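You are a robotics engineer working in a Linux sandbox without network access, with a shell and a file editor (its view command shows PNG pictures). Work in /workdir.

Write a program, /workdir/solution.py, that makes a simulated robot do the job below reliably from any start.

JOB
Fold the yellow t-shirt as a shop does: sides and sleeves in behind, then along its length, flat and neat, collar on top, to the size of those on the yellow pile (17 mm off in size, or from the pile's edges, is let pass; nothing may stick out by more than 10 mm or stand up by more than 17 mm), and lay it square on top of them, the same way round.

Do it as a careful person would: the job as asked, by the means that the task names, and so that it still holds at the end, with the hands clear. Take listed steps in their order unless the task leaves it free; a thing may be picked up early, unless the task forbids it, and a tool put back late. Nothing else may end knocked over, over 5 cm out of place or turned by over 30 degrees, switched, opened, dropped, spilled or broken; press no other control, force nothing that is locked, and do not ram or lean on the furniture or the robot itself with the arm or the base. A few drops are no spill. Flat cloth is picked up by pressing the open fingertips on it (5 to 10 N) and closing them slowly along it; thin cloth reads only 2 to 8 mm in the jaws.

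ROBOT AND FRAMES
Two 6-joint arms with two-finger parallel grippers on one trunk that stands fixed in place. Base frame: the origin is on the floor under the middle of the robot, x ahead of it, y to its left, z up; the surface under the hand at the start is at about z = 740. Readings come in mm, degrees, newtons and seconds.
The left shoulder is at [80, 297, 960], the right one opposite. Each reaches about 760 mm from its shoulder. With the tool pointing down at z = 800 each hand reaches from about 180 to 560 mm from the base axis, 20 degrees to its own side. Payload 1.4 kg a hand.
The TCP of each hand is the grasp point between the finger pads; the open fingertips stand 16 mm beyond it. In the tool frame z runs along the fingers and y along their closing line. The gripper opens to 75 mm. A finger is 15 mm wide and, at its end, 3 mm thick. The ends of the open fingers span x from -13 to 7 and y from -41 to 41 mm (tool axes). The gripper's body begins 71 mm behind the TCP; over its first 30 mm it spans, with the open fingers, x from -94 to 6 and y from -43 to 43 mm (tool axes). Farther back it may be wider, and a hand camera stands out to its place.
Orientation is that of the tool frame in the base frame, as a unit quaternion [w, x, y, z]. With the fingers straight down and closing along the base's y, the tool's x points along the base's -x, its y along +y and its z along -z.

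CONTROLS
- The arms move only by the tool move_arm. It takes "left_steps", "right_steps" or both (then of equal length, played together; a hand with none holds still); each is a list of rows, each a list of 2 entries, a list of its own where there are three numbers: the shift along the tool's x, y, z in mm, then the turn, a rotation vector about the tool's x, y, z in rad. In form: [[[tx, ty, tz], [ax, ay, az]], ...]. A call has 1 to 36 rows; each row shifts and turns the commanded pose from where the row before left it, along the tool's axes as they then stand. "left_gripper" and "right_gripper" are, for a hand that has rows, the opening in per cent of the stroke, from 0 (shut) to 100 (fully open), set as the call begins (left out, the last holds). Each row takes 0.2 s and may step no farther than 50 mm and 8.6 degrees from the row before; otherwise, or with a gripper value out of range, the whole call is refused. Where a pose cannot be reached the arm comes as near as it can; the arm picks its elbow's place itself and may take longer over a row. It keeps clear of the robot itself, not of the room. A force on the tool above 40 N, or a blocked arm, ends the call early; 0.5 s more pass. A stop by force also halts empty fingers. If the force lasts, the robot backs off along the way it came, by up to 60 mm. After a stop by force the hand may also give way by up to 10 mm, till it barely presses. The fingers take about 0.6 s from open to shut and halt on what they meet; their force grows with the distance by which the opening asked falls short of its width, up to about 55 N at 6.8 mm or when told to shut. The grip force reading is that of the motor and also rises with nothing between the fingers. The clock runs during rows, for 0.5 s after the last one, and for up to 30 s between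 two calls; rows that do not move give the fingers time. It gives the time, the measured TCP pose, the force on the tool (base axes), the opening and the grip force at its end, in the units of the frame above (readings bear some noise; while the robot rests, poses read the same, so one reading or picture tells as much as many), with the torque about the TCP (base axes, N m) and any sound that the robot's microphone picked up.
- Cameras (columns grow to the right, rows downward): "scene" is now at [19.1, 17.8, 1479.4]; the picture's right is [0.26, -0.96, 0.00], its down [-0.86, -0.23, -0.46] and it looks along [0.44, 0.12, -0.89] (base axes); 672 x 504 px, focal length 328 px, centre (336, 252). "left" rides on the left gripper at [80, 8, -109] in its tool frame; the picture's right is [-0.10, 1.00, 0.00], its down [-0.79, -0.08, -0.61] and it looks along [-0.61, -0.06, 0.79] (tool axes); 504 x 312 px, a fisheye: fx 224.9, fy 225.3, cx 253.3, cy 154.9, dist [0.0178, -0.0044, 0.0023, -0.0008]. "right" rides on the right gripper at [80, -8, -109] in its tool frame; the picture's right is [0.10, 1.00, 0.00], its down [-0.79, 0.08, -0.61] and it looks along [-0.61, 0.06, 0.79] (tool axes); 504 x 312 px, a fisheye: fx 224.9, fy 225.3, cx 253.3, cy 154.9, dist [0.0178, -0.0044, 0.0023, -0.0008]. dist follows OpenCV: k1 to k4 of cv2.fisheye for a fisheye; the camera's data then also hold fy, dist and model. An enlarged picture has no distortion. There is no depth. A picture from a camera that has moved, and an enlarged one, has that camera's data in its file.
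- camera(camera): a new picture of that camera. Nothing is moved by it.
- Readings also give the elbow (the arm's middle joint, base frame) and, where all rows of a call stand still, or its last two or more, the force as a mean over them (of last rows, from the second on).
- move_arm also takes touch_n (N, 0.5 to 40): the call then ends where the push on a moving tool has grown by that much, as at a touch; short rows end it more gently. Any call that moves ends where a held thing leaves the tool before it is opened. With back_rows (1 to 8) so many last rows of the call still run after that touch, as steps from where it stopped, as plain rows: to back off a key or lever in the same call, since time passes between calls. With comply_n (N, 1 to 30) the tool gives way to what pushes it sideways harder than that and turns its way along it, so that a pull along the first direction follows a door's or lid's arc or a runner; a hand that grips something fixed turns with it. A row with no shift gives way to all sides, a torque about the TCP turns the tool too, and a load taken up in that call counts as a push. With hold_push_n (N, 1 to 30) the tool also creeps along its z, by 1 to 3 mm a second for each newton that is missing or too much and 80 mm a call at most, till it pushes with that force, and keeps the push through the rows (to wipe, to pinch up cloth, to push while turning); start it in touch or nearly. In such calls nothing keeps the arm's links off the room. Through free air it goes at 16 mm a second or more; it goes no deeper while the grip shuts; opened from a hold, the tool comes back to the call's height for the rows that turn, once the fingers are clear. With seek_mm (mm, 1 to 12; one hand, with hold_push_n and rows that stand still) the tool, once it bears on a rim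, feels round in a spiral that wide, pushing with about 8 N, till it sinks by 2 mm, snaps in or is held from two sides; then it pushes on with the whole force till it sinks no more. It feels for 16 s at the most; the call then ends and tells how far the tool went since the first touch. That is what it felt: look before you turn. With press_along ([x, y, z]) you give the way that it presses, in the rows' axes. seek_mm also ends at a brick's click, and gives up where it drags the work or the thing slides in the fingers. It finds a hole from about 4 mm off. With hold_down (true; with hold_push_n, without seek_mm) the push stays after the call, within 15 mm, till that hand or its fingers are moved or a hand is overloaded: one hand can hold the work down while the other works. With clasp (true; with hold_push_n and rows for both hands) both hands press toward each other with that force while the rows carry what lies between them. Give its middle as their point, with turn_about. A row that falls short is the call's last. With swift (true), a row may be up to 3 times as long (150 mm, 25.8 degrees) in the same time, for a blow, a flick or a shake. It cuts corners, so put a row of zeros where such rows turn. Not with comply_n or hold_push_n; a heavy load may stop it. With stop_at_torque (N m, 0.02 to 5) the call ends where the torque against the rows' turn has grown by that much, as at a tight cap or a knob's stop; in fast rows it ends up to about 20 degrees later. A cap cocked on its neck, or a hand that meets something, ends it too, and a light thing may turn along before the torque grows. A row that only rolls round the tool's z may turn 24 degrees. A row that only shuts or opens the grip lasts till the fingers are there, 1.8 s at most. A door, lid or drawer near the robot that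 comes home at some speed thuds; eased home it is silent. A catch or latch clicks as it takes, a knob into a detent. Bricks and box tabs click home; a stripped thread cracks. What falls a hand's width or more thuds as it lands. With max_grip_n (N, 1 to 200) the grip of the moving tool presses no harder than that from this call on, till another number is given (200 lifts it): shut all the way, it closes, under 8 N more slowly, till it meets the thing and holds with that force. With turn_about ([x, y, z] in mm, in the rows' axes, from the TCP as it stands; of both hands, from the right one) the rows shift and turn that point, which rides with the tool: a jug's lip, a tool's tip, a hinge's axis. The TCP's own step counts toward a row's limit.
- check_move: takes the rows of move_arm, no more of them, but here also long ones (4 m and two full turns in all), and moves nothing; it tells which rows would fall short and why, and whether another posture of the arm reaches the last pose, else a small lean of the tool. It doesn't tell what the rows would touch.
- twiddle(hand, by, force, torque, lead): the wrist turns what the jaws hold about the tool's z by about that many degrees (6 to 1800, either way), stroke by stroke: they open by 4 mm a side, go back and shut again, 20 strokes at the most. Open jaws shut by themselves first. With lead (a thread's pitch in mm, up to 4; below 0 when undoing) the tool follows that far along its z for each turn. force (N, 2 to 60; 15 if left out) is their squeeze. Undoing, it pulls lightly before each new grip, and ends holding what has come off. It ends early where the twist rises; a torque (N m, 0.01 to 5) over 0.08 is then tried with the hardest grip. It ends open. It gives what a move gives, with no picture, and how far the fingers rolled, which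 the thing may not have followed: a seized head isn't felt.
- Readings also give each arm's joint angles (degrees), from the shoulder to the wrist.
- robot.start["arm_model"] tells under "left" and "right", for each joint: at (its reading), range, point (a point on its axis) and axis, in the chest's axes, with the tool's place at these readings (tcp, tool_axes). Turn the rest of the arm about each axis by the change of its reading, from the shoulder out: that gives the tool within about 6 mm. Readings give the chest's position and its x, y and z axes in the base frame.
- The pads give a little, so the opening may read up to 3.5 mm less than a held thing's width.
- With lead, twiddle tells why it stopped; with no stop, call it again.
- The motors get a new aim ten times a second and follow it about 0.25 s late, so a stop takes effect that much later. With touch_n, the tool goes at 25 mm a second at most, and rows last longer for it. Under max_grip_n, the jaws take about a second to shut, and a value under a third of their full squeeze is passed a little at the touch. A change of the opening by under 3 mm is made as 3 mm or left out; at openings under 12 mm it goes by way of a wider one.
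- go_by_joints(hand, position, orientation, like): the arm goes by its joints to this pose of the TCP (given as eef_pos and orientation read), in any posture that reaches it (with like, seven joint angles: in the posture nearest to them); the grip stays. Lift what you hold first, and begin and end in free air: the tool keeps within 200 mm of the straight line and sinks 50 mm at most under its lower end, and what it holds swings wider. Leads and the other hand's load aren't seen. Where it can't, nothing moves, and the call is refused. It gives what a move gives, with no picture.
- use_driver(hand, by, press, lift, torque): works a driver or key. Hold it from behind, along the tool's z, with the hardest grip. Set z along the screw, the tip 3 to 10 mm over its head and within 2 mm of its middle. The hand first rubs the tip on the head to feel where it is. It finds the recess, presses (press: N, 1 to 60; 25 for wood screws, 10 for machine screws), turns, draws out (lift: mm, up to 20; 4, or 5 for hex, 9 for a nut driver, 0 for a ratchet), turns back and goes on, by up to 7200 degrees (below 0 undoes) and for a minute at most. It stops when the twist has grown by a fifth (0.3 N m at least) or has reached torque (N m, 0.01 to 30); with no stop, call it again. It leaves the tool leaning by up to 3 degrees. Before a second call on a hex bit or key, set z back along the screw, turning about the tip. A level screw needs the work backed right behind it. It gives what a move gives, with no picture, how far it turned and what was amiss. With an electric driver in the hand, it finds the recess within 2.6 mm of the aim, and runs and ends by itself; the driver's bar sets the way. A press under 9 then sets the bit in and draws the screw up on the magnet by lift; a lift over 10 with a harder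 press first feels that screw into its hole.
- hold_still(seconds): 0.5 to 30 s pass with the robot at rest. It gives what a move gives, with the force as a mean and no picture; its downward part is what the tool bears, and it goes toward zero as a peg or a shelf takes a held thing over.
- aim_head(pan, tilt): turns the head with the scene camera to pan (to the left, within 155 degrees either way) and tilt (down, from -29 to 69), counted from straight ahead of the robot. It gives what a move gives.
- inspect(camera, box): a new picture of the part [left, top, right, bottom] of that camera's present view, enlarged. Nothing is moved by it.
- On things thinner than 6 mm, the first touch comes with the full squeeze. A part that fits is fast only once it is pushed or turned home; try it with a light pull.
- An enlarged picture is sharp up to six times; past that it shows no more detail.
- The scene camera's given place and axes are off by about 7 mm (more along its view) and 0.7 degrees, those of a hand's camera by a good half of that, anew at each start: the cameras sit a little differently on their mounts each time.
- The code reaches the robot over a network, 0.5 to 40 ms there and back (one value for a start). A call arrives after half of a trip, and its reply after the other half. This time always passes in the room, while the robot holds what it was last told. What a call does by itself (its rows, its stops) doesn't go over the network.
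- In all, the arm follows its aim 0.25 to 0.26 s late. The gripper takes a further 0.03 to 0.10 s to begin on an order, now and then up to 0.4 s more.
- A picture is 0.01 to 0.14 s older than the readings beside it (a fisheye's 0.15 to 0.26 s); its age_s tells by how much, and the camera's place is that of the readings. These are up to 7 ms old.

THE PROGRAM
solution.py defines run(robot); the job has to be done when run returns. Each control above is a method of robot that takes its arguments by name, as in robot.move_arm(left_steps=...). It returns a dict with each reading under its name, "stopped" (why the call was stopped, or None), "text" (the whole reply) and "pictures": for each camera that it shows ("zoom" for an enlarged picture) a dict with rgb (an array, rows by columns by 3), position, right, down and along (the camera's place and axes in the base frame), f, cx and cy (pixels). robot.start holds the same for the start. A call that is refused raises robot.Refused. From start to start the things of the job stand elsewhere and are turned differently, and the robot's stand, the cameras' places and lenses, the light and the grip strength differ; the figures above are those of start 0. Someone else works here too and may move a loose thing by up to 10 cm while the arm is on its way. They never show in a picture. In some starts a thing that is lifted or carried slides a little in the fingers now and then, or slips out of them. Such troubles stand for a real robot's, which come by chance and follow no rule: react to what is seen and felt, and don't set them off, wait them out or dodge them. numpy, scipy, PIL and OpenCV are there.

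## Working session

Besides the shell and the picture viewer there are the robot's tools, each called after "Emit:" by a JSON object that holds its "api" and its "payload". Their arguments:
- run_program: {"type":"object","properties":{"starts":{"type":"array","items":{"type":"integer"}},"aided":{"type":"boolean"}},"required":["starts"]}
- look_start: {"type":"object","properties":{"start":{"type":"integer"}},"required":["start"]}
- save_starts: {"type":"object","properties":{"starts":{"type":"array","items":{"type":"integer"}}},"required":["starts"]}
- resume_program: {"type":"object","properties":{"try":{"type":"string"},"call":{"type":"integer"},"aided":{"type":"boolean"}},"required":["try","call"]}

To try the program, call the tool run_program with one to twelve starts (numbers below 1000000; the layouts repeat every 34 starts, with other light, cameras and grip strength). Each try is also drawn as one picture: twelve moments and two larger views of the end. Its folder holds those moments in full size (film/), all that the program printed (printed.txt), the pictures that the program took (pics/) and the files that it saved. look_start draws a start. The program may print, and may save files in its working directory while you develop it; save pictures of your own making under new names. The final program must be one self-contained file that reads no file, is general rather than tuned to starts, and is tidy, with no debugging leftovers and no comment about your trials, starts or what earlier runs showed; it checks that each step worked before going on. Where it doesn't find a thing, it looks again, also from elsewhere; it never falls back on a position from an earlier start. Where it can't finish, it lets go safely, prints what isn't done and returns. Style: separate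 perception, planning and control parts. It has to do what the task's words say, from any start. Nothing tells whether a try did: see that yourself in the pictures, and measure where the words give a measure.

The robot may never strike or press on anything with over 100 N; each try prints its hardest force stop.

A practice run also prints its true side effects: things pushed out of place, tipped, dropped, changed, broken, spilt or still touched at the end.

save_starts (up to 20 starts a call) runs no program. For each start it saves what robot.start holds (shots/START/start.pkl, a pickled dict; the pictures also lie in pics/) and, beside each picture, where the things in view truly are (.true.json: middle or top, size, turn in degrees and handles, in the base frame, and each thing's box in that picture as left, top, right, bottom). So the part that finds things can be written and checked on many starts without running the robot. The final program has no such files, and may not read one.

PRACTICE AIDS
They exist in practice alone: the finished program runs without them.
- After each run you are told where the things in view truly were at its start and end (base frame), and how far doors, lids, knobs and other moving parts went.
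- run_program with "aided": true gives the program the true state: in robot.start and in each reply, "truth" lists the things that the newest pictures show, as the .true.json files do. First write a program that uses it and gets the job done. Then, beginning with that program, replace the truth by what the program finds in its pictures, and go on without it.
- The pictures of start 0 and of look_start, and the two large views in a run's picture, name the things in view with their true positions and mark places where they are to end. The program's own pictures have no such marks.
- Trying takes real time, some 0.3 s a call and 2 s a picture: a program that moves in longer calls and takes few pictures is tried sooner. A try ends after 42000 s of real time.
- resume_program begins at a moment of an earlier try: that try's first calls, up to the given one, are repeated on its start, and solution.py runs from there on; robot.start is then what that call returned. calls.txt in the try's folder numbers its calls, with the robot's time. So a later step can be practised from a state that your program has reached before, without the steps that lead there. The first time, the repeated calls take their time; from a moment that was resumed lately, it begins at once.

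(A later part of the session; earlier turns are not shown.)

```bash
cd /workdir; ls runs | tail -15; wc -l dev/*.py
```

```text
021_start376
021_start39
021_start76
022_start0
022_start113
022_start150
022_start187
022_start225
022_start261
022_start299
022_start336
022_start372
022_start376
022_start39
022_start76
    49 dev/base.py
   298 dev/ctl.py
    78 dev/ctl0.py
   280 dev/ctl1.py
    24 dev/dbg.py
    53 dev/fake.py
    25 dev/fit1.py
    26 dev/fit2.py
    22 dev/fit3.py
    14 dev/fit4.py
    21 dev/fit5.py
    30 dev/fit6.py
    23 dev/fit7.py
    18 dev/fit8.py
    22 dev/fit9.py
     9 dev/head.py
   124 dev/job0.py
   182 dev/job1.py
   264 dev/job2.py
    90 dev/job3.py
    90 dev/job4.py
    87 dev/job5.py
   145 dev/job6.py
   151 dev/job7.py
   192 dev/kin.py
   143 dev/kin0.py
   186 dev/kin1.py
    58 dev/p10.py
    73 dev/p11.py
    64 dev/p12.py
    19 dev/p13.py
    74 dev/p14.py
    68 dev/p15.py
    21 dev/p2.py
    22 dev/p3.py
    23 dev/p4.py
   137 dev/p5.py
    41 dev/p6.py
    26 dev/p7.py
    38 dev/p8.py
    51 dev/p9.py
    18 dev/p9a.py
   358 dev/per.py
    57 dev/per2.py
    20 dev/probe1.py
    17 dev/reach.py
    19 dev/t1.py
    16 dev/t10.py
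    15 dev/t11.py
    16 dev/t12.py
    13 dev/t13.py
    16 dev/t14.py
    12 dev/t15.py
    18 dev/t16.py
    19 dev/t17.py
    15 dev/t18.py
    15 dev/t19.py
    21 dev/t2.py
    29 dev/t20.py
    29 dev/t21.py
    29 dev/t22.py
    28 dev/t23.py
    16 dev/t24.py
    16 dev/t25.py
    11 dev/t26.py
    10 dev/t27.py
    23 dev/t28.py
    19 dev/t3.py
    22 dev/t4.py
     8 dev/t5.py
    10 dev/t6.py
    26 dev/t7.py
     6 dev/t8.py
    11 dev/t9.py
    15 dev/tops.py
    54 dev/viz.py
    11 dev/zs.py
  4399 total
```

```bash
cd /workdir/dev; cat job7.py p15.py
```

```text
def left_reach(at_u, limit, home=None):
    def miss(at, angle):
        grip = at + (at_u - 108 + 70j) * np.exp(1j * np.radians(angle))
        beyond = [np.abs(grip - (60 + 300j)) - limit, 265 - np.real(at), 2 * (-18 - angle), 2 * (angle - 24)]
        stay = 0 if home is None else 0.5 * np.abs(angle - home.angle)
        return 3 * np.sqrt(sum(np.maximum(b, 0) ** 2 for b in beyond)) + stay
    return miss

class Job7(Job6):
    def press(self, goals, harder=0, load=7.0, learn=True):
        m = self.m; todo = goals
        for depth in (2, 7, 12, 17):
            m.glide([{h: g.but(-UP * depth) for h, g in todo.items()}], step=9.5)
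            todo = {h: g for h, g in todo.items() if m.arms[h].force[2] < 5 and m.arms[h].tip[2] - g.tip[2] + depth < 5}
            if not todo: break
        m.bear({h: load + harder for h in goals})
        weak = {h: load + harder for h in goals if m.arms[h].force[2] < 0.8 * load}
        if weak: note(f"  weak {list(weak)}"); m.bear(weak)
        state(m, f"press {depth}", goals)
        for h, g in goals.items():
            arm = m.arms[h]
            if learn and abs(arm.tip[2] - g.tip[2]) < 14:
                arm.learn_touch(max(g.tip[2] + 1, TABLE_Z + (arm.opening / 2 + 3) * abs(np.sin(np.radians(g.tilt)))), 2.5)
    def peek(self, h): self.robot.inspect(camera=h, box=[172, 110, 332, 230])
    def pinch(self, goals, field, opening=40, z=CLOTH_Z, deeper=None, show=()):
        m = self.m
        if field is not None:
            m.travel({h: g.but(UP * 70) for h, g in goals.items()}, opening)
            self.calibrate(goals, field, z)
        todo = dict(goals)
        for attempt in range(3):
            m.glide([{h: g.but(UP * 26) for h, g in todo.items()}], step=15, opening=opening + 8 * attempt)
            self.press(todo, 2 * attempt)
            for h in show:
                if h in todo: self.peek(h)
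            m.grip(todo, 0, max_grip_n=40)
            for h in show:
                if h in todo: self.peek(h)
            note("  landed " + str({h: ((m.arms[h].tip - goals[h].tip).round(1), m.arms[h].opening, m.arms[h].force[2]) for h in todo}))
            todo = {h: g.but(deeper[h] if deeper else 0) for h, g in todo.items() if not 0.8 < m.arms[h].opening < 12}
            if not todo: return True
            note("  MISSED " + str(list(todo)))
            if attempt == 2: return False
            m.grip(todo, 26)
            m.glide([{h: g.but(UP * 48) for h, g in todo.items()}], step=20)
    def turn_strip(self, S, T, field, spot, load):
        m = self.m
        frames = [between(S, T, s, s) for s in np.linspace(0, 1, 7)]
        def way(heading, uv, lean, z, slack):
            return [Goal(above(F.at(*uv), z if i else 2), heading + F.angle - S.angle, lean, slack=slack if i else 0) for i, F in enumerate(frames)]
        left, right = way(wrap(S.angle + 115), (spot, 0), 8, 12, .6), way(wrap(S.angle + 180), (400, 0), 8, 2, .1)
        m.travel({"left": left[0].but(UP * 70), "right": right[0].but(UP * 70)}, 30)
        self.calibrate(HANDS, field, 746)
        self.pinch({"left": left[0]}, None, 30)
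        m.glide([{"right": right[0].but(UP * 26)}], step=15, opening=14)
        self.press({"right": right[0]}, load=load, learn=False)
        left = way(left[0].heading, S.local(m.arms["left"].tip[:2]) + (-5, 0), 8, 12, .6)
        right = way(right[0].heading, S.local(m.arms["right"].tip[:2]), 8, m.arms["right"].tip[2] - TABLE_Z, .1)
        m.arms["right"].goal = replace(right[0], tip=m.arms["right"].tip)
        for part in ((1, 2, 3), (4, 5, 6)):
            w = right[part[-1]].tip - right[part[0] - 1].tip
            m.glide([{"left": left[i], "right": right[i]} for i in part], step=24, forces={"left": np.zeros(3), "right": load * (0.4 * w / np.linalg.norm(w) - UP)}); state(m, "slid")
        m.grip(["left"], 44)
        here = m.arms["right"].chain.goal(m.arms["right"].q, m.arms["right"].goal.heading)
        m.glide([{"left": left[-1].but(UP * d), "right": here.but(UP * d, slack=0.3)} for d in (3, 60)], step=22)
    def fold_length(self, S, end, corners, field, high, inside, turns, length=225, tilt=4):
        m = self.m; opening = {h: inside[h] + 12 for h in HANDS}
        lean = {"left": 36, "right": 26}
        g = {h: Goal(above(S.at(corners[h][0] - inside[h] + opening[h] / 2, corners[h][1]), 3), wrap(S.angle + 90 * SIDE[h]), lean[h], tilt * SIDE[h], slack=0.02, floor=TABLE_Z + 36 * (h == "right")) for h in HANDS}
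        deeper = {h: np.r_[-S.u * 5 + S.v * SIDE[h] * 4, 0] for h in HANDS}
        m.travel({h: x.but(UP * 70) for h, x in g.items()}, 44)
        self.calibrate(HANDS, field, 746)
        if turns:
            m.glide([{"right": g["right"].but(np.r_[S.v * 45, 80]), "left": g["left"].but(UP * 60, lean=12)}])
            self.pinch({"left": g["left"].but(lean=12)}, None, opening["left"], deeper=deeper, show=["left"])
            m.glide([{"left": replace(g["left"], tip=m.arms["left"].tip + UP * 14, lean=lean["left"] + 3), "right": g["right"].but(UP * 50)}])
            self.pinch({"right": g["right"]}, None, opening["right"], deeper=deeper, show=["right"])
        else:
            self.pinch({"right": g["right"]}, None, opening["right"], deeper=deeper, show=["right"])
            self.pinch({"left": g["left"]}, None, opening["left"], deeper=deeper, show=["left"])
        note(f"  corners {corners} got { {h: S.local(m.arms[h].tip[:2]) for h in g} }")
        spot = {h: corners[h][0] - inside[h] for h in g}; held = np.mean(list(spot.values()))
        def pair(F, u, z, spread=4, slack=0.3, lean=0):
            return {h: replace(g[h], tip=above(F.at(u + spot[h] - held, corners[h][1] - SIDE[h] * spread), z), slack=slack, tilt=lean * SIDE[h]) for h in HANDS}
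        back = held + (min(S.at(held, corners[h][1])[0] for h in g) - 215) / -S.u[0]
        m.glide([pair(S, held + 24, 30, 1, lean=tilt), pair(S, held + 34, 150, lean=tilt), pair(S, back, 185, lean=tilt)], step=22)
        state(m, "towed")
        tow = back - held + 95
        guess = Frame(S.at(tow, 0), S.angle)
        view = View([self.zoom(rect(guess, -90, 260, 160))], 746)
        keep("t", view, guess, u=(-90, 300), v=(-160, 160))
        mask = view.blob(rect(guess, 0, 90, 70))
        H = guess
        if mask is not None:
            hem = np.median(end_edge(view, mask, guess, -1, (-60, 60))[1])
            sides = [np.median(side_edge(view, mask, guess, s, (hem + 10, hem + 45))[1]) for s in (1, -1)]
            note(f"  hem at {hem} sides {sides}")
            if abs(hem) < 60: H = Frame(guess.at(hem, np.mean(sides) if abs(sides[0] - sides[1] - 180) < 16 else 0), S.angle)
        fold = end - length; r = held - fold
        last = np.sqrt(r ** 2 - (high - 25) ** 2)
        m.glide([pair(H, fold + 40, 178), pair(H, fold - 40, 165), pair(H, fold - 0.62 * r, max(125, high + 30)), pair(H, fold - 0.9 * last, max(80, high + 12)), pair(H, fold - last, high)], step=22)
        self.release({h: np.r_[-S.u * 10 - S.v * SIDE[h] * 12, 45] for h in g}, 68)
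        return Frame(H.at(fold, 0), wrap(S.angle + 180))
    def survey(self, Q, at, tilt):
        m = self.m; grid = self.view.grid
        g = {h: Goal(above(Q.at(at, SIDE[h] * 72), 125), Q.angle, 14, -tilt * SIDE[h], slack=0.4) for h in HANDS}
        m.travel(g, 40); before = {h: m.arms[h].tip for h in g}
        ring = Q.at(*along_outline(FOLDED, 3).T); nearest = cKDTree(ring).query(grid.xy, distance_upper_bound=90)[1]
        field = grid.distance(grid.fill(ring))
        for h in g:
            camera = Camera(self.robot.camera(camera=h)["pictures"][h]); arm = m.arms[h]
            away = np.r_[((camera.position[:2] - ring) * outward_normals(ring, 4)).sum(1) < -20, False]
            arm.learn_fingers(camera); arm.learn_place(camera, grid, np.where(away[nearest], field, 500), PILE_Z - 5)
        note(f"  survey { {h: (m.arms[h].tip - before[h]).round(1) for h in g} }")
        return {h: (m.arms[h].errors.copy(), m.arms[h].doubt.copy()) for h in g}
    def side_pinch(self, hands, K, at, edges, field, tilt, scoop, opening=54, outside=11, lean=8):
        m = self.m; half = opening / 2 * np.cos(np.radians(tilt))
        g = {h: Goal(above(K.at(at, edges[h] + SIDE[h] * (outside - half)), (opening / 2 + 3) * np.sin(np.radians(tilt))), K.angle, lean, -tilt * SIDE[h]) for h in hands}
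        m.travel({h: x.but(UP * 80) for h, x in g.items()}, opening)
        self.calibrate(g, field, 754)
        m.glide([{h: x.but(UP * 36) for h, x in g.items()}], step=15)
        self.press(g, learn=False)
        for h in g: m.arms[h].goal = replace(g[h], tip=m.arms[h].tip); self.peek(h)
        m.glide([{h: m.arms[h].goal.but(np.r_[-K.v * SIDE[h] * scoop, 0.7 * (TABLE_Z + 2 - g[h].tip[2])]) for h in g}], step=scoop / 4, opening=0, rest=3, forces={h: -UP * 7 for h in g})
        state(m, "shut", hands)
        for h in g: self.peek(h)
        got = {h: K.local(m.arms[h].tip[:2]) for h in g}; note(f"  got {got} edges {edges} at {at}")
        return got
    def carry(self, K, length, at, edges, Q, field, tilt0, scoop, tilt, pitch):
        m = self.m
        known = self.survey(Q, at, tilt)
        got = self.side_pinch(HANDS, K, at, edges, field, tilt0, scoop)
        half = np.clip((got["left"][1] - got["right"][1]) / 2 + 3, 60, 78); mid = (got["left"][1] + got["right"][1]) / 2
        du = {h: np.clip(got[h][0] - at, -10, 10) for h in got}
        def pair(F, u, z, share=1.0, v=0.0, slack=0.3, out=0.0, raised=1.0):
            return {h: Goal(above(F.at(u + du[h], v + SIDE[h] * (half + out)), z), F.angle, 8 + pitch * raised, -SIDE[h] * (tilt0 + (tilt - tilt0) * share), slack=slack, floor=TABLE_Z + 36) for h in HANDS}
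        T = centred(Q.at(108, 0), Q.angle, length); up = 42; top = up + at + 10
        m.glide([pair(K, at - 2, 35, 0.4, mid, raised=.3), pair(K, 0.75 * at, 0.8 * at), pair(K, 0.5 * at, top)], step=25)
        state(m, "hung"); self.zoom(rect(K, -60, 300, 180), 820)
        before = {h: m.arms[h].tip for h in HANDS}
        for h in HANDS: m.arms[h]._accept(*known[h])
        note(f"  switch { {h: (m.arms[h].tip - before[h]).round(1) for h in HANDS} }")
        m.glide([pair(T, 0.4 * at, top)], step=25)
        state(m, "over"); self.zoom(rect(T, -60, 300, 180), 820)
        def arc(a, raised): return pair(T, at * np.cos(np.radians(a)), up + 14 + (at - 4) * np.sin(np.radians(a)), raised=raised)
        m.glide([pair(T, 0.4 * at, up + 0.8 * at), arc(42, 1), arc(26, .9), arc(12, .75), pair(T, at, up + 18, raised=0.5)], step=18)
        self.zoom(rect(T, -60, 300, 180), 790); state(m, "laid")
        note(f"  local { {h: T.local(m.arms[h].tip[:2]) for h in HANDS} } half {half:.0f}")
        m.grip(HANDS, 24)
        m.glide([pair(T, at, up + 36, out=24, raised=.5), pair(T, at, up + 100, out=55, slack=0.8, raised=.5)], step=18)

def run(robot):
    J = Job7(robot); m = J.m
    view = J.look(); F, share = find_flat_shirt(view)
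    home, share = find_pile(view, F.at(*OUTLINE.T)); Q = home
    def shape_of(F, outline, name):
        view = J.look(rect(F, -60, 500, 300)); mask = view.blob(rect(F, 0, 400)) & (view.grid.fill(rect(Q, -20, 235, 112)) == 0)
        s = Shape(view.contour(mask), F, outline)
        note(f"{name}: shift {F.local(s.frame.origin)} {s.frame.angle - F.angle:.1f} share {s.share:.2f} strain {s.strain:.1f}")
        keep(name, view, s.frame, [s.at(*along_outline(outline, 10).T)])
        return s, mask, view.grid.distance(mask)
    def measure(F, length, z, name):
        view = J.look(rect(F, -60, length + 60, 200), z); mask = view.blob(rect(F, 0, length - 30)) & (view.grid.fill(rect(Q, -20, 235, 112)) == 0)
        S = square_up(view, mask, F, length)
        (ul, vl), (ur, vr) = side_edge(view, mask, S, 1, (10, length - 35)), side_edge(view, mask, S, -1, (10, length - 35))
        ev, eu = end_edge(view, mask, S, 1, (-85, 85)); end = np.percentile(eu, 95); k = len(vl) // 9
        note(f"{name}: at {S.origin} {S.angle:.1f} shift {F.local(S.origin)} {S.angle - F.angle:.1f} left {vl[::k]} right {vr[::k]} end {end:.0f} {eu[::17]}")
        keep(name, view, S, [rect(S, 0, length)], z=z, u=(-40, length + 30), v=(-150, 150))
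        return S, end, {"left": (ul, vl), "right": (ur, vr), "end": (ev, eu)}, view.grid.distance(mask)
    def pile(Q, other):
        J.look(rect(Q, -120, 350, 220))
        Q, share = find_pile(J.view, other); note(f"PILE {Q.at(108, 0)} {Q.angle:.1f} share {share:.2f}"); return Q
    spot, load = [85, 105][VAR % 2], [5, 7][VAR // 2 % 2]
    inside, inset, turns = [(42, 17, False), (32, 26, True), (42, 24, True), (32, 17, True)][VAR % 4]
    high3 = [48, 66][VAR // 4 % 2]
    at, pitch, tilt, tilt0, scoop = [(120, 25, 36, 12, 12), (145, 15, 36, 12, 20), (165, 25, 36, 18, 12), (185, 25, 30, 12, 20), (145, 30, 28, 18, 20), (165, 10, 36, 12, 12),
                                     (165, 35, 28, 12, 20), (185, 35, 36, 18, 12), (145, 25, 36, 6, 16), (115, 0, 0, 0, 0), (115, 0, 0, 0, 0), (115, 0, 0, 0, 0)][VAR]
    note(f"VARIANT spot {spot} load {load} inside {inside} inset {inset} turns {turns} high3 {high3} at {at} pitch {pitch} tilt {tilt} tilt0 {tilt0} scoop {scoop}")
    s, mask, field = shape_of(F, OUTLINE, "0")
    T = centred((490, 165), -88, 432)
    J.turn(s, T, field)
    s, mask, field = shape_of(T, OUTLINE, "1")
    hem, shoulder = 91, 98
    G = centred((478, 125), -92, 432)
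    J.flip(s, G, hem, shoulder, field, taut=16)
    s, mask, field = shape_of(G, half_outline(hem, shoulder), "2")
    F = s.frame
    u, v = side_edge(J.view, mask, F, 1, (10, 400)); line = line_fit(u, v); note(f"  far edge {v[::43]}")
    J.fold_over(s, [F.at(u, np.polyval(line, u) - w) for u, w in ((0, 179), (400, 191))], field, 50)
    S, end, edges, field = measure(F, 430, 746, "3")
    S = Frame(S.origin, wrap(S.angle))
    T = centred((495, 50), -174, 432)
    J.turn_strip(S, T, field, spot, load)
    S, end, edges, field = measure(Frame(T.origin, T.angle + 3), 430, 746, "4")
    corners = {}
    for h, name in (("left", "right"), ("right", "left")):
        v = np.median(edges[name][1][-35:-5]) + (inset if h == 'left' else -17); corners[h] = (float(np.interp(v, *edges["end"])), float(v))
    K = J.fold_length(S, end, corners, field, high3, {'left': inside, 'right': 30}, turns)
    K, end, edges, field = measure(K, 225, 754, "5")
    packet = rect(K, 0, 225, 100)
    home = Q = pile(Q, packet)
    grips = {h: float(np.interp(at if VAR < 9 else 115, *edges[h])) for h in HANDS}
    if VAR < 9:
        for attempt in range(3):
            if left_reach(at, 675)(complex(*Q.at(108, 0)), Q.angle) < 20: break
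            plan = plan_push(m.chains["right"], Q, left_reach(at, 650, home))
            if plan is None: break
            Q = pile(J.push(Q, *plan), packet)
        J.carry(K, end, at, grips, Q, field, tilt0, scoop, tilt, pitch)
    else:
        J.drag(K, end, 115, grips, Q, field, {9: 125, 10: 215, 11: 90}[VAR])
    view = J.look(rect(Q, -100, 330, 200), 790)
    keep("6", view, Q, [rect(Q, -6, 223)], z=795, u=(-60, 280), v=(-150, 150))
    if VAR % 2:
        J.pat(Q, 18)
        view = J.look(rect(Q, -100, 330, 200), 790)
        keep("7", view, Q, [rect(Q, -6, 223)], z=795, u=(-60, 280), v=(-150, 150))
    state(m, "end")
```

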